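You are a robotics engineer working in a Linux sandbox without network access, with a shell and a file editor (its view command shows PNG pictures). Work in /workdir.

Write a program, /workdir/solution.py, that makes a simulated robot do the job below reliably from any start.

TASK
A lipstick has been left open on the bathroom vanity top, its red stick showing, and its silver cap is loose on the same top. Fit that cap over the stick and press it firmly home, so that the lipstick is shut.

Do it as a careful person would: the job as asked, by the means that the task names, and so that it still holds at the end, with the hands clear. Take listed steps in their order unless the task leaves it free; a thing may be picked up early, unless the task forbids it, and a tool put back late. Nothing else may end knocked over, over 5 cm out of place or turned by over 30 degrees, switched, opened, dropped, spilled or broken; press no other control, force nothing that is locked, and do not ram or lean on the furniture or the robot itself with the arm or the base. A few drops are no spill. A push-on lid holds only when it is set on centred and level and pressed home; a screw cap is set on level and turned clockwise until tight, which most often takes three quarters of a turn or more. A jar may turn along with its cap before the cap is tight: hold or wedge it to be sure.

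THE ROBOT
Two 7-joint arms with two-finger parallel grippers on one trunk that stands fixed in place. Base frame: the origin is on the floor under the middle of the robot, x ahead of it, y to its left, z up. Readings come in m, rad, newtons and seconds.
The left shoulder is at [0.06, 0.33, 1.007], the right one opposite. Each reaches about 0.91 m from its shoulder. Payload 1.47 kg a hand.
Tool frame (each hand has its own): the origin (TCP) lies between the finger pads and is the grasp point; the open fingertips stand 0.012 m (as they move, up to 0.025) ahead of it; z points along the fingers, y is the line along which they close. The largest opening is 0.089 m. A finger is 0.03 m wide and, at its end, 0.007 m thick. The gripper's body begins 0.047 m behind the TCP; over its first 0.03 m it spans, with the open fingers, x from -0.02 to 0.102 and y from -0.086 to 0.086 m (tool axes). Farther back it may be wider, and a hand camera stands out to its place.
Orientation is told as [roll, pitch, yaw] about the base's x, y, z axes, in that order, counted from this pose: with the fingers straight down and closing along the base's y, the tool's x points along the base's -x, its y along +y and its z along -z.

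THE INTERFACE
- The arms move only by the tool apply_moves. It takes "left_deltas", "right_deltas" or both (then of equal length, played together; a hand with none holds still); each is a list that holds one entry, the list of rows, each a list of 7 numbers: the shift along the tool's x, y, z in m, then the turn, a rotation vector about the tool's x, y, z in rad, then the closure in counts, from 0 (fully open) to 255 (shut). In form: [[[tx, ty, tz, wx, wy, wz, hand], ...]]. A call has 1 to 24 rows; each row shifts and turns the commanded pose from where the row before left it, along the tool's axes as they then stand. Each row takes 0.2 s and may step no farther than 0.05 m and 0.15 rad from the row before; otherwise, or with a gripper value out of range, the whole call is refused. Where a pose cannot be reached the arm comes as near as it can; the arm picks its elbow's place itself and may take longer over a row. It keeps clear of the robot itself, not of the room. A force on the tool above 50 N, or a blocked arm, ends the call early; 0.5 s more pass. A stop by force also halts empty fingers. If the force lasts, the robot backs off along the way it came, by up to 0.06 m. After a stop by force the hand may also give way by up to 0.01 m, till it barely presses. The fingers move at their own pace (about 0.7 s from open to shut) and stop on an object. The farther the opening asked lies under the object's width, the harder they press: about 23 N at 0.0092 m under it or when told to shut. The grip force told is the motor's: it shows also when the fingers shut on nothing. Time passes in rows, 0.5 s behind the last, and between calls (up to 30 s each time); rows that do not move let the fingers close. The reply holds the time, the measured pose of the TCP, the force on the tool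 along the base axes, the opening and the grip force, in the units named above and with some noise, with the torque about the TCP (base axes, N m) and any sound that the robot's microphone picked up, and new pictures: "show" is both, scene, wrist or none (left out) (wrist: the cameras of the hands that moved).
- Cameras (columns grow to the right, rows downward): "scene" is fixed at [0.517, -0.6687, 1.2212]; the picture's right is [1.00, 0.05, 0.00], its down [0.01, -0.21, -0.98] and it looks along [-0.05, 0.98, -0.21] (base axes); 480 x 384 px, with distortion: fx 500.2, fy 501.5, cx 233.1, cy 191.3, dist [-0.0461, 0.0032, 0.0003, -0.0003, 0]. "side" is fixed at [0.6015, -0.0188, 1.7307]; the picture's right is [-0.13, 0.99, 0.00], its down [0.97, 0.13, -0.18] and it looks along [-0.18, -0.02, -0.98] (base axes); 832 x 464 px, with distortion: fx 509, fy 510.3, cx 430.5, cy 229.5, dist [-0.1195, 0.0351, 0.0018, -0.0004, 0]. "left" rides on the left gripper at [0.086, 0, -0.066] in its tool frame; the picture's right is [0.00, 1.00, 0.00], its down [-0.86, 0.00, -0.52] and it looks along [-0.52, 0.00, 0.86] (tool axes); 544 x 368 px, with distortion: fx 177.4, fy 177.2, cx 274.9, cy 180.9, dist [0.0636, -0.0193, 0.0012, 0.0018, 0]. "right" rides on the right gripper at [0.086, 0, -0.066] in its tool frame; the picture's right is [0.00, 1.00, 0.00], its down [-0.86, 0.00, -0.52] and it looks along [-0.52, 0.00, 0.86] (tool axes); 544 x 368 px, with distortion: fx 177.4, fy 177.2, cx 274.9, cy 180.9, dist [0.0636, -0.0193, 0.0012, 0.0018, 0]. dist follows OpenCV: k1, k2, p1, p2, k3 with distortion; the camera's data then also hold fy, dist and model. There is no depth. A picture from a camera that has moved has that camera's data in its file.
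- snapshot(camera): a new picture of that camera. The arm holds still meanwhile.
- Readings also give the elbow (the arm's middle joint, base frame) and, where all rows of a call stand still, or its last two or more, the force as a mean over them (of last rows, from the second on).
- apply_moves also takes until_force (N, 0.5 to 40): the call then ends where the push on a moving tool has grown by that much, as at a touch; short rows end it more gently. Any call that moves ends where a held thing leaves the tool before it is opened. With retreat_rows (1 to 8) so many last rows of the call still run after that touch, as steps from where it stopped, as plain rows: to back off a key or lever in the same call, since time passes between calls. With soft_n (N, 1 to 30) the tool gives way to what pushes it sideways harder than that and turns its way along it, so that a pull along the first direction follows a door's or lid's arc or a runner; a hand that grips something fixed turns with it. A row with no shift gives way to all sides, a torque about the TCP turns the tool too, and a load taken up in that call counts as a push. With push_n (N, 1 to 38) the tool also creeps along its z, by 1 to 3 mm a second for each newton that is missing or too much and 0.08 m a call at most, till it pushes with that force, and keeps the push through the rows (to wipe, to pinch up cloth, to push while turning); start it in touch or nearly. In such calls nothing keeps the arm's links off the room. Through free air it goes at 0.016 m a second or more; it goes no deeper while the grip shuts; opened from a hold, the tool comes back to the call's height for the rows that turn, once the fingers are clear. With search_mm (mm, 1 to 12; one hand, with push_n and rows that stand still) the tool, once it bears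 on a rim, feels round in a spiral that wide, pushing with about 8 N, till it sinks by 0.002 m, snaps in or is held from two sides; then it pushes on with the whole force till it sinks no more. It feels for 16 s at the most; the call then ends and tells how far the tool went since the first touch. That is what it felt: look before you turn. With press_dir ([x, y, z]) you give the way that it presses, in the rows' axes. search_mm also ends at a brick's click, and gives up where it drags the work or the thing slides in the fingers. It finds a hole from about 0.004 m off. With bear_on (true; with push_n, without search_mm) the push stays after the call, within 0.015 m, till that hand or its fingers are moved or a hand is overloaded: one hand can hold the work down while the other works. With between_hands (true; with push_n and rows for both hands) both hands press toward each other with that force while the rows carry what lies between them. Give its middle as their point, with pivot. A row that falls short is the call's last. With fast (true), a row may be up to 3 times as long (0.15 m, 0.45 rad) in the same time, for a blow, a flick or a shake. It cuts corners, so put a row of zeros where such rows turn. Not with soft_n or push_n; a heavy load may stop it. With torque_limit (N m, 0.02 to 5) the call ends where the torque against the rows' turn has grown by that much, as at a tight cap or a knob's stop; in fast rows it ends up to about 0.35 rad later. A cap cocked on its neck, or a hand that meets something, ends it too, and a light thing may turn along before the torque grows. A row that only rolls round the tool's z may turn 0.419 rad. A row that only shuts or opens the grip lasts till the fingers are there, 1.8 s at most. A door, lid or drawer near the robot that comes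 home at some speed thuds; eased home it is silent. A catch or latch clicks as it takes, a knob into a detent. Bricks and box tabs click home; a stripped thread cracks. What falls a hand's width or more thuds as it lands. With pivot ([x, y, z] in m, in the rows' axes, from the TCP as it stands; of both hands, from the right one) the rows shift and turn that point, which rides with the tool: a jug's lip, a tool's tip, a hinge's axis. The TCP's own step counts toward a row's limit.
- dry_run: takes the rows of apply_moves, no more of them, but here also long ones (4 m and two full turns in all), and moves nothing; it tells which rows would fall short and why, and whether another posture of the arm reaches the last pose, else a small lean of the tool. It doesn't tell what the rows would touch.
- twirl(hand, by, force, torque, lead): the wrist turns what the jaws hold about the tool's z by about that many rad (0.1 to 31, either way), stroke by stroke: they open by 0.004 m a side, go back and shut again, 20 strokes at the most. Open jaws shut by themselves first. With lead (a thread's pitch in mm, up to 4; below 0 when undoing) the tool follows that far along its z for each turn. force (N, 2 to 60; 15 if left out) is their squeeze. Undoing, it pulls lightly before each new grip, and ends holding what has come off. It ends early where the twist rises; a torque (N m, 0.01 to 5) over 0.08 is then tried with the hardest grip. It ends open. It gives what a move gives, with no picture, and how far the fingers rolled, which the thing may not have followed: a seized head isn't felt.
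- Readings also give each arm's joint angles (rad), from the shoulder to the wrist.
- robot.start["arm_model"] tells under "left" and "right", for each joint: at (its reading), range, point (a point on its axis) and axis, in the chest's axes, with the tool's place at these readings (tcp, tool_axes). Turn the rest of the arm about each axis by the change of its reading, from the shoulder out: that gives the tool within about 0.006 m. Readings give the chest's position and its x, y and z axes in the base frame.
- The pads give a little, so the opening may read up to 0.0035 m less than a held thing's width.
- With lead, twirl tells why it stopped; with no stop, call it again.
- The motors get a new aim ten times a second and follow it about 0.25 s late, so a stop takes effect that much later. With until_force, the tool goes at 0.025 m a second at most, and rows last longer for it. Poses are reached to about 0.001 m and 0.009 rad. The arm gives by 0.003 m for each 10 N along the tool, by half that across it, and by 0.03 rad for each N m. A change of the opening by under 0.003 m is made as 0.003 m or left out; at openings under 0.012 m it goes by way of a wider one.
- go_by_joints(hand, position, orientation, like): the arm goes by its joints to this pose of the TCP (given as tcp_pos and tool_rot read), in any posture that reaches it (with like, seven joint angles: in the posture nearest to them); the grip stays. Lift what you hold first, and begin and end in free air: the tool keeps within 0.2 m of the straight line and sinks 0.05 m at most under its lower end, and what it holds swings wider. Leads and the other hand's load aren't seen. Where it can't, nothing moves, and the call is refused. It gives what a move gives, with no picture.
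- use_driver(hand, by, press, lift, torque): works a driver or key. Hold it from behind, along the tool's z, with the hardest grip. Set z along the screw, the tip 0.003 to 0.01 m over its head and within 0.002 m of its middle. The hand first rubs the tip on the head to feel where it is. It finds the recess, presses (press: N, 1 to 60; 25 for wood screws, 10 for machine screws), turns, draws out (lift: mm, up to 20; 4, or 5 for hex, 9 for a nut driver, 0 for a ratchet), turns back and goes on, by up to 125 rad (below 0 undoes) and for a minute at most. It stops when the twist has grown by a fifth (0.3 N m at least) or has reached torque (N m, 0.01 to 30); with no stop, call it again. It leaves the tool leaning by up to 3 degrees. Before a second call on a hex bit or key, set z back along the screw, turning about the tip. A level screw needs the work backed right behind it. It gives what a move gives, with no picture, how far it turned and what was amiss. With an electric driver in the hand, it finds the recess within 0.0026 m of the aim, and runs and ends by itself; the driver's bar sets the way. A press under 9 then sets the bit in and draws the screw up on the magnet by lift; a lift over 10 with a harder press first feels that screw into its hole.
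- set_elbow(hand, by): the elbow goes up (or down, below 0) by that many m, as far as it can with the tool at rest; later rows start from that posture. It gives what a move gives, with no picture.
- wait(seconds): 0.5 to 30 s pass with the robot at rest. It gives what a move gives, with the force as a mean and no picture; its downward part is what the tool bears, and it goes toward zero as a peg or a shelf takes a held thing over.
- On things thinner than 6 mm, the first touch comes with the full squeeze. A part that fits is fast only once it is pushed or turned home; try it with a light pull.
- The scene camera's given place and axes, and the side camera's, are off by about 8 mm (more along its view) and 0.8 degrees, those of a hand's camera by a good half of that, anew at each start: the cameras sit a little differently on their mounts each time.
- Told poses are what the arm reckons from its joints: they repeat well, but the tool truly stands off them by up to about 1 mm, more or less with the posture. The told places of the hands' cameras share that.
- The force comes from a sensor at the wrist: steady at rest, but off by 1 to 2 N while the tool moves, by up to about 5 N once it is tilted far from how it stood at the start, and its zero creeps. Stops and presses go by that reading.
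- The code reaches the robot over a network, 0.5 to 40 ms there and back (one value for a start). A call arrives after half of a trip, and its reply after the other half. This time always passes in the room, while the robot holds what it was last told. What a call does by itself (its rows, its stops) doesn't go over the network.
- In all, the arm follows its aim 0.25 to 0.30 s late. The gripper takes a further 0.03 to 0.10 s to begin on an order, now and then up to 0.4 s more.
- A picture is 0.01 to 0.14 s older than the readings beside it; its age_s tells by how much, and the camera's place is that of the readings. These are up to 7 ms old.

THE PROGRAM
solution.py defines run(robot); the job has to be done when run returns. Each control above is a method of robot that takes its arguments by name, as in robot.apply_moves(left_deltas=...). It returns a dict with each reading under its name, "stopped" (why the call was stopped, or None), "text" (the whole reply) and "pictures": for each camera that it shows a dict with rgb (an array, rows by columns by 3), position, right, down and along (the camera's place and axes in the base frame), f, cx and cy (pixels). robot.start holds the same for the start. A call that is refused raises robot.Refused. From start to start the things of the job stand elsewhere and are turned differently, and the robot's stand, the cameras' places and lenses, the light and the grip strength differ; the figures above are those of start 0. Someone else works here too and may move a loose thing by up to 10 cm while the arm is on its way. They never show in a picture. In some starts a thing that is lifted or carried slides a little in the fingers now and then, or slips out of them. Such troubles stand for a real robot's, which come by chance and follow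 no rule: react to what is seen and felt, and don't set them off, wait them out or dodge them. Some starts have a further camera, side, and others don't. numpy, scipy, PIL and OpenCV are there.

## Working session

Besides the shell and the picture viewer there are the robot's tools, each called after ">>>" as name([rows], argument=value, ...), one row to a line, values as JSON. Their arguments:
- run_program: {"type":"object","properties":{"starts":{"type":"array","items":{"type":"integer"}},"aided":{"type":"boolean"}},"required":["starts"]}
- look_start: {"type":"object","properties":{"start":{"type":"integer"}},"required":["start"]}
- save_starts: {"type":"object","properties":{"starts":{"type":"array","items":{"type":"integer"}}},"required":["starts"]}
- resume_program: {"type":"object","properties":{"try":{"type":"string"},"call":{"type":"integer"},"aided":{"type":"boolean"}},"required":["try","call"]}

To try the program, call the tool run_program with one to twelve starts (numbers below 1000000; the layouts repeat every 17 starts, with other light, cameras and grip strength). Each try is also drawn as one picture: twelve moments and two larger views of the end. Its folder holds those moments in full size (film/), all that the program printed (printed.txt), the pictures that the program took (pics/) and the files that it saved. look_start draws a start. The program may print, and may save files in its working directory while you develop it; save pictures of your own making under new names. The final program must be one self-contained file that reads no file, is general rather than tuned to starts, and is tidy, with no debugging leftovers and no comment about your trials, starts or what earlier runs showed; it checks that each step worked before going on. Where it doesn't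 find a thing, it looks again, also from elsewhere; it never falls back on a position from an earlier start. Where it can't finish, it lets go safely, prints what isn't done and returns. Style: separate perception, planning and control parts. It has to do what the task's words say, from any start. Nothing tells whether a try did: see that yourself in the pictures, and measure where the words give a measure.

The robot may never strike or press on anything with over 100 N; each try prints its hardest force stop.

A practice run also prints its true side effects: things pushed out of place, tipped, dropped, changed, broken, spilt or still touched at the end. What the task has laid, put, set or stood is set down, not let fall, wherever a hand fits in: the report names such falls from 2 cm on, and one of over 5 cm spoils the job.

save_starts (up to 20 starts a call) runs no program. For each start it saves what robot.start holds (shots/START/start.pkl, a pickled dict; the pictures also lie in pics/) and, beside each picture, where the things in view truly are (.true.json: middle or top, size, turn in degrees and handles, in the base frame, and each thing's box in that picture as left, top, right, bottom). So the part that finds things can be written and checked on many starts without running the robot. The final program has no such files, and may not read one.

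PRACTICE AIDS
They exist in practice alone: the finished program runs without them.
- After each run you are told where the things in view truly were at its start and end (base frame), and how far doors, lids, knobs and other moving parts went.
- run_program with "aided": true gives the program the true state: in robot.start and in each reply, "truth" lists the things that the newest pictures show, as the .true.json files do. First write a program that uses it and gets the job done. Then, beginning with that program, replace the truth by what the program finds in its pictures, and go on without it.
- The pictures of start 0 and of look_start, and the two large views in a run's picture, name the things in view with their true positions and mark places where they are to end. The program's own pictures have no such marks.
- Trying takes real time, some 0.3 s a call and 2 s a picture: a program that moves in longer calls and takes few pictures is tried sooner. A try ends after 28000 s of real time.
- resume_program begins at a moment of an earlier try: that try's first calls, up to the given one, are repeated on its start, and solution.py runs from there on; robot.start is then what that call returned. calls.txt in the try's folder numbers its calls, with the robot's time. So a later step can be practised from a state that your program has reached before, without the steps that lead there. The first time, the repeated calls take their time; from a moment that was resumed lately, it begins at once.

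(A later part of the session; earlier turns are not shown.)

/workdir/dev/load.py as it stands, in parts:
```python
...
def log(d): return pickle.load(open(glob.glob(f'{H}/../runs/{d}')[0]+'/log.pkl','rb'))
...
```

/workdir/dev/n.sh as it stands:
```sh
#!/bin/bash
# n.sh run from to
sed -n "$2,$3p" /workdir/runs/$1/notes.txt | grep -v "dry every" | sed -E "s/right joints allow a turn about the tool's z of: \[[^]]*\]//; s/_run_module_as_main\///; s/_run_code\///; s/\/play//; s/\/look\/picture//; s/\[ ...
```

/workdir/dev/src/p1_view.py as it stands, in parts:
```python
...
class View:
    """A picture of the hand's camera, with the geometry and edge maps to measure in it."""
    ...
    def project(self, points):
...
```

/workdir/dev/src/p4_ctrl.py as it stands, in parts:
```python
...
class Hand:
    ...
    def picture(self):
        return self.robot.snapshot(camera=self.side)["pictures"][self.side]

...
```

```bash
cd /workdir/dev && cat shim.py; grep -n "PRINT\|force stop\|STOP" ../runs/010_start1/notes.txt | head; wc -l ../runs/010_start*/notes.txt; ./n.sh 010_start1 1 200 240
```

```text
# ---------------------------------------------------------------- dev shim
import pickle, traceback, time as _time
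np.set_printoptions(precision=2, suppress=True, linewidth=220)
_LOG = []; _T = {}; _NOTES = []
def note(*a):
    _NOTES.append(' '.join(str(x) for x in a))
class _Rec:
    def __init__(s, robot):
        s._r = robot; s.start = robot.start; s.Refused = robot.Refused; s.last = robot.start; s._tr(robot.start)
    def _tr(s, rep):
        tr = rep.get('truth')
        if tr:
            for t in (tr['things'] if isinstance(tr, dict) else tr): _T[t['name']] = t
    def __getattr__(s, name):
        f = getattr(s._r, name)
        def call(**kw):
            rep = f(**kw); s._tr(rep)
            stack = [x.name for x in traceback.extract_stack()[:-1] if x.name not in ('run', '<module>', 'call', 'wrapper', '<genexpr>', '_run', 'next_step', '_run_module_as_main', '_run_code', 'play', 'look', 'picture', 'views_from')][-6:]
            if name == 'snapshot':
                l = s.last
                _LOG.append(dict(tag='%d' % len(_LOG), stack=stack, pic=rep['pictures'][kw['camera']], truth=dict(_T), p=np.array(l['right_tcp_pos']),
                                 R=Rotation.from_euler('xyz', l['right_tool_rot']).as_matrix() @ np.diag([-1., 1, -1]), op=l['right_opening']))
                note('  pic', len(_LOG) - 1, '/'.join(stack), *[(n[-3:], _T[n]['centre'], _T[n]['tilt']) for n in ('lipstick', 'lipstick cap') if n in _T])
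            elif name == 'dry_run': note('  dry', rep['text'][:300].replace('\n', ' | '))
            else:
                s.last = rep
                extra = [x[:110] for x in rep['text'].split('\n') if not x.startswith(('left_', 'right_', 'chest', 't:', 'right joints', 'left joints'))]
                note('  %6.1f' % rep['t'], '/'.join(stack[-4:]), np.round(np.array(rep['right_tcp_pos']) * 1e3, 1), rep['right_tool_rot'], 'el', np.round(rep['right_elbow'],2), 'F', rep.get('right_mean force', rep['right_contact_force']), 'op', rep['right_opening'], rep['right_gripper_force'], *extra)
            return rep
        return call
def _fmt(x):
    if isinstance(x, Fit): return '%s s%.2f w%.2f' % (_fmt(x.thing), x.score, x.swell)
    if isinstance(x, Thing): return 'T%s%s' % (x.foot * 1e3, x.axis * 1e3)
    if isinstance(x, (tuple, list)): return '(' + ', '.join(_fmt(y) for y in x) + ')'
    if isinstance(x, np.ndarray): return str(x * 1e3)
    return str(x)
def _watch(name):
    f = globals()[name]
    def wrapper(*a, **k):
        r = f(*a, **k); note('=', name, _fmt(r)); return r
    globals()[name] = wrapper
for _n in 'calibrate find_stick triangulate_stick likely_caps fit_cap fit_standing fit_held_top fit_held_mouth measure_held_cap end_darkness'.split():
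    if _n in globals(): _watch(_n)
_print = print
def print(*a):
    note('PRINT', *a); _print(*a)
_real = run
#HOOK
def run(robot):
    t0 = _time.time(); rec = _Rec(robot)
    try: _real(rec)
    except BaseException: note(traceback.format_exc()); raise
    finally:
        pickle.dump(_LOG, open('log.pkl', 'wb')); open('notes.txt', 'w').write('\n'.join(_NOTES) + '\n')
        _print('pics', len(_LOG), 't', rec.last['t'], 'real %.0f' % (_time.time() - t0))
72:PRINT Setback: a move was stopped (stopped in row 3 (right hand): the force on the tool passed its limit at 88 N (the readings are from after the stop); the commanded pose is now the measured one).
206:PRINT Done: the cap is on the lipstick and has snapped home.
  183 ../runs/010_start0/notes.txt
  206 ../runs/010_start1/notes.txt
  170 ../runs/010_start2/notes.txt
  173 ../runs/010_start3/notes.txt
  732 total
     1.8 move [ 374.8 -112.5 1108. ] [0.0, 0.0, 0.0] el [ 0.04 -0.38  1.3 ] F [0.06, 0.06, -0.02] op 0.0888 0.1
     7.2 calibrate_camera/move [ 424.1 -146.  1100.3] [0.002, 0.545, -2.524] el [-0.07 -0.38  1.27] F [0.1, 0.1, -0.2] op 0.0888 0.0
     8.7 calibrate_camera/move [ 430.2 -150.5 1099.8] [-0.003, 0.615, -2.843] el [-0.09 -0.35  1.26] F [0.16, 0.5, 0.68] op 0.0888 0.1
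  pic 0 calibrate_camera ('ick', [0.643, 0.064, 0.893], 0) ('cap', [0.58, -0.04, 0.883], 0)
    10.8 calibrate_camera/move [ 459.5    0.3 1099.4] [-0.002, 0.607, -2.843] el [ 0.  -0.3  1.3] F [0.39, 0.75, 0.58] op 0.0888 0.1
  pic 1 calibrate_camera ('ick', [0.643, 0.064, 0.893], 0) ('cap', [0.58, -0.04, 0.883], 0)
= fit_standing T[647.12  61.74 853.35]^ s0.94 w-0.43
= fit_standing T[649.01  60.02 853.35]^ s0.95 w-0.50
= triangulate_stick T[649.01  60.02 853.35]^
    12.6 calibrate_camera/move [ 566.5    4.3 1053.2] [0.003, 0.523, -2.557] el [ 0.13 -0.3   1.29] F [0.55, 0.47, 0.16] op 0.0888 0.1
  pic 2 calibrate_camera ('ick', [0.643, 0.064, 0.893], 0) ('cap', [0.58, -0.04, 0.883], 0)
= fit_standing T[648.06  60.75 853.35]^ s0.95 w-1.07
= find_stick T[648.06  60.75 853.35]^
    14.3 calibrate_camera/move [548.5  -5.7 968.9] [0.003, 0.523, -2.557] el [ 0.14 -0.3   1.29] F [0.18, 0.17, -0.07] op 0.0888 0.1
  pic 3 calibrate_camera ('ick', [0.643, 0.064, 0.893], 0) ('cap', [0.58, -0.04, 0.883], 0)
= fit_standing T[648.46  62.53 853.35]^ s0.96 w-0.50
= find_stick T[648.46  62.53 853.35]^
    16.0 calibrate_camera/move [582.2  15.8 968. ] [0.002, 0.871, -2.55] el [ 0.16 -0.27  1.28] F [0.59, 0.27, 0.46] op 0.0888 0.3
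  pic 4 calibrate_camera ('ick', [0.643, 0.064, 0.893], 0) ('cap', [0.58, -0.04, 0.883], 0)
= fit_standing T[649.96  62.52 853.35]^ s0.94 w-0.82
= find_stick T[649.96  62.52 853.35]^
    18.6 calibrate_camera/move [608.4  30.9 969.1] [-0.009, 0.52, 3.124] el [ 0.17 -0.22  1.26] F [0.1, 0.42, 0.73] op 0.0888 0.1
  pic 5 calibrate_camera ('ick', [0.643, 0.064, 0.893], 0) ('cap', [0.58, -0.04, 0.883], 0)
= fit_standing T[645.18  58.35 853.35]^ s0.94 w-0.89
= find_stick T[645.18  58.35 853.35]^
    21.3 calibrate_camera/move [607.2  32.8 967.9] [0.004, 0.178, -2.562] el [ 0.22 -0.22  1.24] F [-0.07, 0.06, 0.0] op 0.0888 0.1
  pic 6 calibrate_camera ('ick', [0.643, 0.064, 0.893], 0) ('cap', [0.58, -0.04, 0.883], 0)
= fit_standing T[646.75  60.53 853.35]^ s0.86 w-0.64
= find_stick T[646.75  60.53 853.35]^
    24.1 calibrate_camera/move [638.   21.  968.5] [-0.005, 0.556, -1.861] el [ 0.23 -0.28  1.25] F [0.43, -0.21, -0.42] op 0.0888 0.0
  pic 7 calibrate_camera ('ick', [0.643, 0.064, 0.893], 0) ('cap', [0.58, -0.04, 0.883], 0)
= fit_standing T[647.66  65.18 853.35]^ s0.94 w-0.91
= find_stick T[647.66  65.18 853.35]^
    26.4 calibrate_camera/move [615.7  37.5 968.5] [0.003, 0.531, -2.55] el [ 0.18 -0.24  1.27] F [0.33, 0.16, 0.1] op 0.0888 0.1
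  pic 8 calibrate_camera ('ick', [0.643, 0.064, 0.893], 0) ('cap', [0.58, -0.04, 0.883], 0)
= fit_standing T[647.56  60.62 853.35]^ s0.95 w-1.69
= find_stick None
= calibrate ([ 5.19 -8.12 12.1  -3.65  4.68 -1.54], [641.95  62.79 912.46], 0.27116312969621675)
    29.2 find_cap/look_past_lipstick/move [ 430.8 -149.1 1100.6] [0.0, 0.604, -2.843] el [-0.05 -0.41  1.27] F [-0.32, 0.13, 0.54] op 0.0888 0.1
  pic 9 find_cap/look_past_lipstick ('ick', [0.643, 0.064, 0.893], 0) ('cap', [0.58, -0.04, 0.883], 0)
= fit_standing T[643.54  63.36 858.46]^ s0.93 w-0.49
= find_stick T[643.54  63.36 858.46]^
    31.3 find_cap/look_past_lipstick/move [ 459.9   -0.1 1099.9] [0.004, 0.609, -2.843] el [ 0.03 -0.34  1.3 ] F [0.35, 0.77, 0.53] op 0.0888 0.1
  pic 10 find_cap/look_past_lipstick ('ick', [0.643, 0.064, 0.893], 0) ('cap', [0.58, -0.04, 0.883], 0)
= fit_standing T[642.91  62.89 858.46]^ s0.94 w-0.58
= find_stick T[642.91  62.89 858.46]^
= fit_standing T[581.09 -40.54 858.46]^ s0.47 w-0.52
= fit_cap T[581.09 -40.54 858.46]^ s0.47 w-0.52
= fit_standing T[591.57 452.97 858.46]^ s0.00 w1.84
= fit_cap T[639.79 451.47 868.96][-559.19  829.04    0.  ] s0.25 w0.00
= fit_standing T[456.79 284.74 858.46]^ s0.13 w1.79
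= fit_cap T[444.74 289.68 868.96][997.56  69.76   0.  ] s0.53 w0.00
= likely_caps ([468.18 291.32 868.96], [581.09 -40.54 881.96])
    34.7 find_cap/inspect/look_past_lipstick/move [443.  254.6 974.5] [0.003, 0.531, -2.147] el [ 0.18 -0.2   1.25] F [0.34, 0.28, -0.24] op 0.0888 0.1
  pic 11 find_cap/inspect/look_past_lipstick ('ick', [0.643, 0.064, 0.893], 0) ('cap', [0.58, -0.04, 0.883], 0)
= fit_standing T[604.48 109.22 858.46]^ s0.15 w2.25
= find_stick None
    35.7 find_cap/inspect/look_past_lipstick/move [449.3 263.4 973.9] [-0.007, 0.532, -2.154] el [ 0.19 -0.2   1.24] F [1.8, 1.08, -0.3] op 0.0888 0.2 stops so far: 1, the hardest at 88 N stopped in row 3 (right hand): the force on the tool
PRINT Setback: a move was stopped (stopped in row 3 (right hand): the force on the tool passed its limit at 88 N (the readings are from after the stop); the commanded pose is now the measured one).
    39.3 find_cap/look_past_lipstick/move [ 430.  -150.1 1101. ] [0.007, 0.605, -2.834] el [-0.07 -0.38  1.27] F [0.05, 0.02, 0.47] op 0.0888 0.2 stops so far: 1, the hardest at 88 N
  pic 12 find_cap/look_past_lipstick ('ick', [0.643, 0.064, 0.893], 0) ('cap', [0.58, -0.04, 0.883], 0)
= fit_standing T[644.24  63.52 858.46]^ s0.94 w-0.41
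= find_stick T[644.24  63.52 858.46]^
    41.3 find_cap/look_past_lipstick/move [ 460.     0.5 1100.9] [-0.002, 0.614, -2.845] el [ 0.02 -0.32  1.3 ] F [0.43, 0.84, 0.59] op 0.0888 0.0 stops so far: 1, the hardest at 88 N
  pic 13 find_cap/look_past_lipstick ('ick', [0.643, 0.064, 0.893], 0) ('cap', [0.58, -0.04, 0.883], 0)
= fit_standing T[642.99  62.29 858.46]^ s0.95 w-0.56
= find_stick T[642.99  62.29 858.46]^
= fit_standing T[580.51 -40.22 858.46]^ s0.55 w-0.36
= fit_cap T[580.51 -40.22 858.46]^ s0.55 w-0.36
= fit_standing T[625.64  67.95 858.46]^ s0.09 w-0.25
= fit_cap T[623.02  57.31 868.96][766.04 642.79   0.  ] s0.16 w0.00
= likely_caps ([580.51 -40.22 881.96])
    43.6 find_cap/inspect/look_past_lipstick/move [541.7 -62.3 973.9] [-0.002, 0.527, -2.636] el [ 0.1  -0.31  1.3 ] F [0.61, 0.2, 0.03] op 0.0888 0.0 stops so far: 1, the hardest at 88 N
  pic 14 find_cap/inspect/look_past_lipstick ('ick', [0.643, 0.064, 0.893], 0) ('cap', [0.58, -0.04, 0.883], 0)
= fit_standing T[641.91  62.67 858.46]^ s0.96 w-0.73
= fit_standing T[627.76  41.67 858.46]^ s0.20 w2.94
= find_stick T[641.91  62.67 858.46]^
    44.9 find_cap/inspect/look_past_lipstick/move [561.3 -51.1 973. ] [-0.002, 0.522, -2.637] el [ 0.12 -0.3   1.3 ] F [0.46, 0.38, 0.03] op 0.0888 0.1 stops so far: 1, the hardest at 88 N
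  pic 15 find_cap/inspect/look_past_lipstick ('ick', [0.643, 0.064, 0.893], 0) ('cap', [0.58, -0.04, 0.883], 0)
= fit_standing T[641.8   62.75 858.46]^ s0.96 w-0.77
= find_stick T[641.8   62.75 858.46]^
    46.1 find_cap/inspect/look_past_lipstick/move [580.3 -40.4 973.8] [-0.002, 0.522, -2.637] el [ 0.14 -0.29  1.29] F [0.34, 0.23, 0.11] op 0.0888 0.0 stops so far: 1, the hardest at 88 N
  pic 16 find_cap/inspect/look_past_lipstick ('ick', [0.643, 0.064, 0.893], 0) ('cap', [0.58, -0.04, 0.883], 0)
= fit_standing T[641.95  63.05 858.46]^ s0.95 w-0.72
= find_stick T[641.95  63.05 858.46]^
= fit_standing T[579.43 -39.3  858.46]^ s0.51 w-0.04
= fit_cap T[579.43 -39.3  858.46]^ s0.51 w-0.04
    47.5 pick_up/travel/move [579.7 -38.5 973. ] [0.002, 0.525, -2.625] el [ 0.14 -0.29  1.29] F [0.26, 0.24, 0.17] op 0.0464 0.0 stops so far: 1, the hardest at 88 N
    48.7 pick_up/move [579.  -39.5 943.6] [0.002, 0.525, -2.625] el [ 0.15 -0.29  1.29] F [0.32, 0.33, 0.07] op 0.0464 0.1 stops so far: 1, the hardest at 88 N
  pic 17 pick_up ('ick', [0.643, 0.064, 0.893], 0) ('cap', [0.58, -0.04, 0.883], 0)
= fit_standing T[579.17 -39.9  858.46]^ s0.95 w-0.55
    51.7 pick_up/take/lower [579.3 -39.8 898.7] [0.002, 0.525, -2.634] el [ 0.17 -0.28  1.28] F [0.12, 0.26, 0.42] op 0.0464 0.1 stops so far: 1, the hardest at 88 N
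    53.3 pick_up/take/grip [579.3 -39.7 898.9] [0.002, 0.525, -2.634] el [ 0.17 -0.28  1.28] F [0.13, 0.23, 0.46] op 0.0208 28.4 stops so far: 1, the hardest at 88 N
  pic 18 pick_up ('ick', [0.643, 0.064, 0.893], 0) ('cap', [0.58, -0.04, 0.884], 0)
= fit_held_top T[578.95 -40.15 858.46]^ s0.56 w-0.76
    55.1 line_up/travel/rise/move [579.1 -40.  973.3] [0.002, 0.527, -2.634] el [ 0.14 -0.29  1.29] F [0.02, 0.24, 0.25] op 0.0208 27.8 stops so far: 1, the hardest at 88 N
    56.6 put_on/line_up/travel/move [608.8  41.2 973.3] [0.0, 0.518, -2.548] el [ 0.19 -0.26  1.27] F [0.37, 0.52, 0.22] op 0.0208 27.7 stops so far: 1, the hardest at 88 N
  pic 19 put_on/line_up ('ick', [0.643, 0.064, 0.893], 0) ('cap', [0.609, 0.041, 0.958], 0)
= fit_held_top T[608.09  40.42 932.87][  5.8    3.92 999.98] s0.54 w-0.76
= fit_held_mouth T[608.08  40.41 932.87][  6.03   4.07 999.97] s0.95 w0.00
= measure_held_cap T[-20.92   0.25  34.61][ 501.45    0.   -865.19]
= fit_standing T[641.78  62.91 858.46]^ s0.95 w-0.77
= find_stick T[641.78  62.91 858.46]^
    57.9 put_on/line_up/move [622.4  49.8 973.9] [-0.004, 0.529, -2.55] el [ 0.2  -0.26  1.26] F [0.43, 0.3, 0.12] op 0.0208 27.9 stops so far: 1, the hardest at 88 N
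  pic 20 put_on/line_up ('ick', [0.643, 0.064, 0.893], 0) ('cap', [0.622, 0.049, 0.959], 1)
= fit_standing T[641.95  63.12 858.46]^ s0.92 w-0.79
    59.1 put_on/line_up/move [642.   62.9 973.7] [0.005, 0.524, -2.546] el [ 0.22 -0.25  1.25] F [0.37, 0.42, 0.08] op 0.0208 28.0 stops so far: 1, the hardest at 88 N
  pic 21 put_on/line_up/has_slid ('ick', [0.643, 0.064, 0.893], 0) ('cap', [0.642, 0.063, 0.959], 0)
= fit_held_top T[640.74  62.36 933.26][ -1.37   4.3  999.99] s0.60 w-0.76
    60.5 put_on/line_up/travel/move [609.3  42.  973.8] [0.0, 0.52, -2.548] el [ 0.19 -0.26  1.27] F [-0.24, -0.03, 0.11] op 0.0208 27.2 stops so far: 1, the hardest at 88 N
  pic 22 put_on/line_up ('ick', [0.643, 0.064, 0.893], 0) ('cap', [0.609, 0.042, 0.959], 0)
= fit_held_top T[607.75  41.2  933.37][  4.37   2.95 999.99] s0.61 w-0.76
= fit_held_mouth T[608.09  41.43 933.36][ -2.9   -1.96 999.99] s0.94 w0.00
= measure_held_cap T[-21.24  -0.2   34.43][ 493.84   -0.   -869.55]
= fit_standing T[641.52  62.6  858.46]^ s0.94 w-1.31
= find_stick T[641.52  62.6  858.46]^
    61.8 put_on/line_up/move [622.6  49.3 974.1] [0.0, 0.52, -2.548] el [ 0.2  -0.26  1.26] F [0.26, 0.32, -0.06] op 0.0208 28.4 stops so far: 1, the hardest at 88 N
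  pic 23 put_on/line_up ('ick', [0.643, 0.064, 0.893], 0) ('cap', [0.622, 0.049, 0.959], 0)
= fit_standing T[641.81  62.85 858.46]^ s0.90 w-1.08
    63.0 put_on/line_up/move [642.8  62.9 973.7] [0.0, 0.52, -2.55] el [ 0.22 -0.25  1.25] F [0.54, 0.22, 0.08] op 0.0208 28.1 stops so far: 1, the hardest at 88 N
  pic 24 put_on/line_up/has_slid ('ick', [0.643, 0.064, 0.893], 0) ('cap', [0.643, 0.062, 0.959], 0)
= fit_held_top T[641.77  62.28 933.26][ -2.9   -1.95 999.99] s0.59 w-0.76
    64.2 put_on/slide_on/press/step [642.9  64.  971.7] [0.0, 0.52, -2.55] el [ 0.22 -0.25  1.25] F [0.2, 0.18, 0.12] op 0.0208 28.1 stops so far: 1, the hardest at 88 N
    65.3 put_on/slide_on/press/step [642.9  64.  970.6] [0.0, 0.52, -2.55] el [ 0.22 -0.25  1.25] F [0.23, 0.11, 0.21] op 0.0208 27.9 stops so far: 1, the hardest at 88 N
    66.5 put_on/slide_on/press/step [642.8  62.9 968.5] [-0.007, 0.513, -2.552] el [ 0.22 -0.25  1.24] F [0.04, 0.07, 0.26] op 0.0208 28.0 stops so far: 1, the hardest at 88 N
    67.7 put_on/slide_on/press/step [643.9  62.8 966.6] [-0.007, 0.513, -2.552] el [ 0.22 -0.25  1.24] F [0.15, 0.09, 0.15] op 0.0208 27.4 stops so far: 1, the hardest at 88 N
    68.8 put_on/slide_on/press/step [642.6  64.  965.3] [0.007, 0.515, -2.536] el [ 0.22 -0.24  1.24] F [0.13, 0.1, 0.11] op 0.0208 28.1 stops so far: 1, the hardest at 88 N
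    70.0 put_on/slide_on/press/step [643.7  63.7 963.2] [0.0, 0.52, -2.55] el [ 0.22 -0.24  1.24] F [0.31, 0.06, 0.13] op 0.0208 28.3 stops so far: 1, the hardest at 88 N
    71.1 put_on/slide_on/press/step [642.3  62.7 961.8] [0.0, 0.52, -2.55] el [ 0.22 -0.25  1.24] F [0.1, 0.13, 0.05] op 0.0208 28.2 stops so far: 1, the hardest at 88 N
    72.3 put_on/slide_on/press/step [643.2  63.7 959.6] [0.0, 0.52, -2.55] el [ 0.22 -0.24  1.24] F [0.11, 0.08, 0.27] op 0.0208 27.9 stops so far: 1, the hardest at 88 N
    73.4 put_on/slide_on/press/step [643.1  63.8 957.3] [0.002, 0.515, -2.543] el [ 0.22 -0.24  1.24] F [0.2, 0.08, 0.16] op 0.0208 28.1 stops so far: 1, the hardest at 88 N
    74.6 put_on/slide_on/press/step [643.1  63.6 956.4] [0.002, 0.515, -2.543] el [ 0.22 -0.24  1.24] F [0.17, 0.12, 0.16] op 0.0208 27.9 stops so far: 1, the hardest at 88 N
    75.7 put_on/slide_on/press/step [643.3  62.7 954. ] [0.002, 0.515, -2.543] el [ 0.22 -0.24  1.24] F [0.13, 0.26, 0.11] op 0.0208 27.9 stops so far: 1, the hardest at 88 N
    76.9 put_on/slide_on/press/step [643.   64.1 952.4] [0.002, 0.515, -2.543] el [ 0.22 -0.24  1.24] F [0.28, 0.07, 0.19] op 0.0208 27.6 stops so far: 1, the hardest at 88 N
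    78.1 put_on/slide_on/press/step [643.1  62.9 950.5] [0.002, 0.515, -2.543] el [ 0.22 -0.24  1.24] F [0.19, 0.1, 0.26] op 0.0208 27.4 stops so far: 1, the hardest at 88 N
    79.2 put_on/slide_on/press/step [642.4  63.6 949.2] [0.002, 0.515, -2.552] el [ 0.22 -0.24  1.24] F [0.15, 0.07, 0.18] op 0.0208 27.9 stops so far: 1, the hardest at 88 N
    80.4 put_on/slide_on/press/step [643.4  63.6 947.1] [0.002, 0.515, -2.552] el [ 0.22 -0.24  1.24] F [0.27, 0.03, 0.12] op 0.0208 28.2 stops so far: 1, the hardest at 88 N
    81.5 put_on/slide_on/press/step [642.6  63.7 945.4] [-0.005, 0.518, -2.548] el [ 0.22 -0.24  1.24] F [0.12, 0.21, 0.22] op 0.0208 28.1 stops so far: 1, the hardest at 88 N
    82.7 put_on/slide_on/press/step [642.8  63.8 943. ] [-0.005, 0.518, -2.548] el [ 0.22 -0.24  1.24] F [0.22, 0.09, 0.15] op 0.0208 28.3 stops so far: 1, the hardest at 88 N
    83.8 put_on/slide_on/press/step [644.   63.1 941.9] [-0.005, 0.518, -2.548] el [ 0.23 -0.24  1.24] F [0.21, 0.09, 0.02] op 0.0208 27.7 stops so far: 1, the hardest at 88 N
    85.0 put_on/slide_on/press/step [642.8  62.8 939.8] [0.002, 0.513, -2.545] el [ 0.23 -0.24  1.24] F [0.19, 0.2, 0.18] op 0.0208 28.2 stops so far: 1, the hardest at 88 N
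    86.2 put_on/slide_on/press/step [642.8  64.4 937.8] [0.002, 0.513, -2.545] el [ 0.23 -0.24  1.24] F [0.12, 0.17, 0.14] op 0.0208 27.7 stops so far: 1, the hardest at 88 N
    87.3 put_on/slide_on/press/step [643.1  63.  936. ] [0.002, 0.513, -2.545] el [ 0.23 -0.24  1.24] F [0.21, 0.12, 0.12] op 0.0208 28.1 stops so far: 1, the hardest at 88 N
    88.5 put_on/slide_on/press/step [643.2  63.7 934.1] [-0.005, 0.518, -2.557] el [ 0.23 -0.24  1.24] F [0.27, 0.13, 0.16] op 0.0208 28.2 stops so far: 1, the hardest at 88 N
    89.6 put_on/slide_on/press/step [643.   63.7 933. ] [0.002, 0.513, -2.545] el [ 0.23 -0.24  1.24] F [0.19, 0.11, 0.21] op 0.0208 28.1 stops so far: 1, the hardest at 88 N
    90.8 put_on/slide_on/press/step [642.9  63.6 930.9] [0.002, 0.513, -2.545] el [ 0.23 -0.24  1.24] F [0.23, 0.27, 0.18] op 0.0208 27.6 stops so far: 1, the hardest at 88 N
    91.9 put_on/slide_on/press/step [643.   63.8 929.2] [0.0, 0.525, -2.546] el [ 0.23 -0.24  1.24] F [0.16, 0.08, 0.24] op 0.0208 28.1 stops so far: 1, the hardest at 88 N
    93.1 put_on/slide_on/press/step [643.3  62.9 926.7] [0.0, 0.525, -2.546] el [ 0.23 -0.24  1.24] F [0.25, 0.22, 0.24] op 0.0208 27.9 stops so far: 1, the hardest at 88 N
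    94.3 put_on/slide_on/press/step [643.3  64.  926.3] [0.004, 0.513, -2.545] el [ 0.23 -0.24  1.23] F [0.16, 0.02, 1.46] op 0.0208 28.2 stops so far: 1, the hardest at 88 N
    95.4 put_on/slide_on/press/step [643.4  63.7 926.3] [0.002, 0.517, -2.545] el [ 0.23 -0.24  1.23] F [-0.09, 0.43, 3.94] op 0.0208 27.6 stops so far: 1, the hardest at 88 N
    96.6 put_on/press/step [643.2  63.8 926.2] [0.004, 0.518, -2.545] el [ 0.23 -0.24  1.23] F [0.38, -0.16, 4.82] op 0.0208 28.4 stops so far: 1, the hardest at 88 N
    97.7 put_on/press/step [643.5  63.7 926.2] [0.002, 0.52, -2.545] el [ 0.23 -0.24  1.23] F [-0.84, -0.1, 6.8] op 0.0208 27.4 stops so far: 1, the hardest at 88 N
    98.9 put_on/press/step [643.5  63.7 926.1] [0.003, 0.522, -2.545] el [ 0.23 -0.24  1.23] F [-0.8, -0.39, 8.53] op 0.0208 27.7 stops so far: 1, the hardest at 88 N
   100.0 put_on/press/step [643.2  63.6 925.1] [0.002, 0.52, -2.545] el [ 0.23 -0.24  1.23] F [-1.67, -1.07, 10.1] op 0.0208 28.2 heard: snap stops so far: 1, the hardest at 88 N
   101.2 put_on/press/step [643.   63.6 925.1] [0.003, 0.524, -2.545] el [ 0.23 -0.24  1.23] F [-0.31, -0.76, 11.34] op 0.0208 28.0 stops so far: 1, the hardest at 88 N
   102.4 put_on/press/step [643.3  63.7 925.1] [0.001, 0.522, -2.545] el [ 0.23 -0.24  1.23] F [-1.79, -1.47, 12.81] op 0.0208 28.4 stops so far: 1, the hardest at 88 N
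   103.5 put_on/press/step [643.4  63.7 925. ] [0.0, 0.522, -2.546] el [ 0.23 -0.24  1.23] F [-0.46, -0.23, 14.08] op 0.0208 27.9 stops so far: 1, the hardest at 88 N
   104.7 put_on/press/step [643.4  63.7 925. ] [0.0, 0.522, -2.546] el [ 0.23 -0.24  1.23] F [-1.64, -0.99, 16.28] op 0.0208 27.9 stops so far: 1, the hardest at 88 N
   105.8 put_on/press/step [643.4  63.7 925.1] [0.0, 0.524, -2.547] el [ 0.23 -0.24  1.23] F [-0.56, -0.81, 17.87] op 0.0208 27.8 stops so far: 1, the hardest at 88 N
   107.0 put_on/press/step [643.4  63.8 925. ] [0.0, 0.524, -2.547] el [ 0.23 -0.24  1.23] F [-1.56, -1.61, 19.91] op 0.0208 27.9 stops so far: 1, the hardest at 88 N
   108.1 put_on/ease/step [643.4  63.7 925. ] [0.0, 0.525, -2.546] el [ 0.23 -0.24  1.24] F [0.65, 0.85, 16.43] op 0.0208 27.7 stops so far: 1, the hardest at 88 N
   109.3 put_on/ease/step [643.4  63.6 925. ] [-0.002, 0.525, -2.546] el [ 0.23 -0.24  1.24] F [1.92, 1.83, 13.07] op 0.0208 27.9 stops so far: 1, the hardest at 88 N
   110.5 put_on/ease/step [643.3  63.7 925. ] [0.0, 0.523, -2.546] el [ 0.23 -0.24  1.24] F [2.74, 1.66, 10.18] op 0.0208 27.9 stops so far: 1, the hardest at 88 N
   111.6 put_on/ease/step [643.1  63.5 925. ] [0.0, 0.52, -2.547] el [ 0.23 -0.24  1.24] F [1.5, 1.32, 7.7] op 0.0208 28.0 stops so far: 1, the hardest at 88 N
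   112.8 put_on/ease/step [642.7  63.3 925.1] [0.0, 0.515, -2.546] el [ 0.23 -0.24  1.24] F [1.96, 1.03, 5.18] op 0.0208 27.6 stops so far: 1, the hardest at 88 N
   113.9 put_on/ease/step [642.8  63.5 925.2] [0.0, 0.506, -2.555] el [ 0.23 -0.24  1.23] F [-0.24, -0.33, 3.52] op 0.0208 27.8 stops so far: 1, the hardest at 88 N
   115.1 put_on/ease/step [642.7  63.3 926.2] [-0.002, 0.506, -2.546] el [ 0.23 -0.24  1.24] F [0.22, 0.1, 0.29] op 0.0208 27.6 stops so far: 1, the hardest at 88 N
   116.6 put_on/release/grip [642.8  63.2 926.4] [0.002, 0.511, -2.547] el [ 0.23 -0.24  1.24] F [0.19, 0.17, 0.25] op 0.0408 0.0 stops so far: 1, the hardest at 88 N
   118.2 put_on/release/rise/move [643.1  63.4 974.2] [0.002, 0.511, -2.547] el [ 0.22 -0.25  1.25] F [0.15, 0.14, 0.36] op 0.0408 0.1 stops so far: 1, the hardest at 88 N
   119.6 find_shut_lipstick/move [604.   37.2 972.3] [-0.002, 0.525, -2.548] el [ 0.18 -0.27  1.27] F [0.0, -0.01, 0.28] op 0.0888 0.1 stops so far: 1, the hardest at 88 N
  pic 25 find_shut_lipstick ('ick', [0.642, 0.062, 0.893], 0) ('cap', [0.642, 0.062, 0.91], 0)
   120.8 find_shut_lipstick/move [623.7  50.5 974.3] [-0.002, 0.525, -2.548] el [ 0.2  -0.26  1.26] F [0.49, 0.39, 0.21] op 0.0888 0.1 stops so far: 1, the hardest at 88 N
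  pic 26 find_shut_lipstick ('ick', [0.642, 0.062, 0.893], 0) ('cap', [0.642, 0.062, 0.91], 0)
   122.0 find_shut_lipstick/move [641.8  62.9 972.6] [-0.002, 0.525, -2.548] el [ 0.22 -0.25  1.25] F [0.56, 0.37, 0.22] op 0.0888 0.1 stops so far: 1, the hardest at 88 N
  pic 27 find_shut_lipstick ('ick', [0.642, 0.062, 0.893], 0) ('cap', [0.642, 0.062, 0.91], 0)
```

```bash
cd /workdir/dev && cat load.py && cat t7.py && cat > m5.py <<'E'
from load import *
import sys
L=log(sys.argv[1]); ids=[int(x) for x in sys.argv[2].split(',')]
pts=[np.array(eval(a)) for a in sys.argv[3:]]
out=[]
for i in ids:
    v=View(L[i]['pic'],np.zeros(6)); im=cv2.resize(np.ascontiguousarray(v.picture['rgb']),None,fx=1.5,fy=1.5,interpolation=cv2.INTER_CUBIC)
    for p in pts:
        u=v.project(p)*1.5; cv2.circle(im,tuple(int(x) for x in u),22,(0,255,0),1)
    out.append(im)
rows=[np.hstack(out[k:k+2]+[np.zeros_like(out[0])]*(2-len(out[k:k+2]))) for k in range(0,len(out),2)]
cv2.imwrite('/workdir/view/a.png',np.vstack(rows)[...,::-1])
E
python m5.py 010_start1 9,10,11,13 "(0.445,0.29,0.869)" "(0.58,-0.04,0.88)"
```

```text
import pickle,glob,numpy as np,os,sys,time
np.set_printoptions(precision=2,suppress=True,linewidth=220)
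H=os.path.dirname(os.path.abspath(__file__))
def source(upto='p9'): return ''.join(open(f).read() for f in sorted(glob.glob(H+'/src/p*.py')) if os.path.basename(f)[:2]<=upto)
exec(compile(source(),'sol','exec'),globals())
def log(d): return pickle.load(open(glob.glob(f'{H}/../runs/{d}')[0]+'/log.pkl','rb'))
def foot(l,n):
    t=l['truth'][n]; return np.array([*t['centre'][:2],0.86])
def cal6(by):
    V={t:View(by[t]['pic'],np.zeros(6)) for t in by}
    lip=triangulate_stick(V['surveyA'],V['surveyB']); first=lip
    if lip is None: lip=Thing(foot(by['cal0'],'lipstick'),UP,.066)
    S=[]; top=lip.foot[2]; m=np.zeros(6); sc=[]
    for t in ['surveyA','surveyB','cal0','cal1','cal2','cal4','cal5']:
        if t not in V: continue
        V[t].remount(m); f=find_stick(V[t],top)
        sc.append((f.score,f.swell) if f else (0,0))
        if f: S.append((V[t],V[t].project(f.thing.at(STICK_MIDDLE))))
        if len(S)>=2:
            m,p,miss=calibrate(S,lip.at(STICK_MIDDLE)); top=p[2]-STICK_MIDDLE
    for v in V.values(): v.remount(m)
    return V,m,p-STICK_MIDDLE*UP,miss,first,np.array(sc).T
from load import *
D=pickle.load(open('cal.pkl','rb')); R=[]
for s in range(7,17):
    by={l['tag']:l for l in log(f'006_start{s}')}; m,lip=D[s]; row=[]
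    for ts,tt in ((('capA','capB'),'capA'),(('lyA','lyB'),'lyD'),(('lyingA',),'lyD')):
        V=[View(by[t]['pic'],m) for t in ts]; C=foot(by[tt],'lipstick cap'); yaw=np.radians(by[tt]['truth']['lipstick cap']['yaw']+90)
        b=fit_lying_cap(V,C+[.006,-.005,.0105],0.02); row+=[b.score]
        if tt!='capA':
            d=(b.thing.middle-C)*1e3; row+=[d@heading(yaw),d@heading(yaw+np.pi/2),np.degrees((azimuth_of(b.thing.axis)-yaw+np.pi/2)%np.pi-np.pi/2)]
    row+=[fit_lying_cap([View(by[t]['pic'],m) for t in ('surveyA','lyingA')],np.array([.44,.05,.87]),.03).score]
    R.append(row)
for n,x in zip('st:rod ly:rod along across yaw far:rod along across yaw edge'.split(),np.array(R).T): print('   %8s'%n,x)
```

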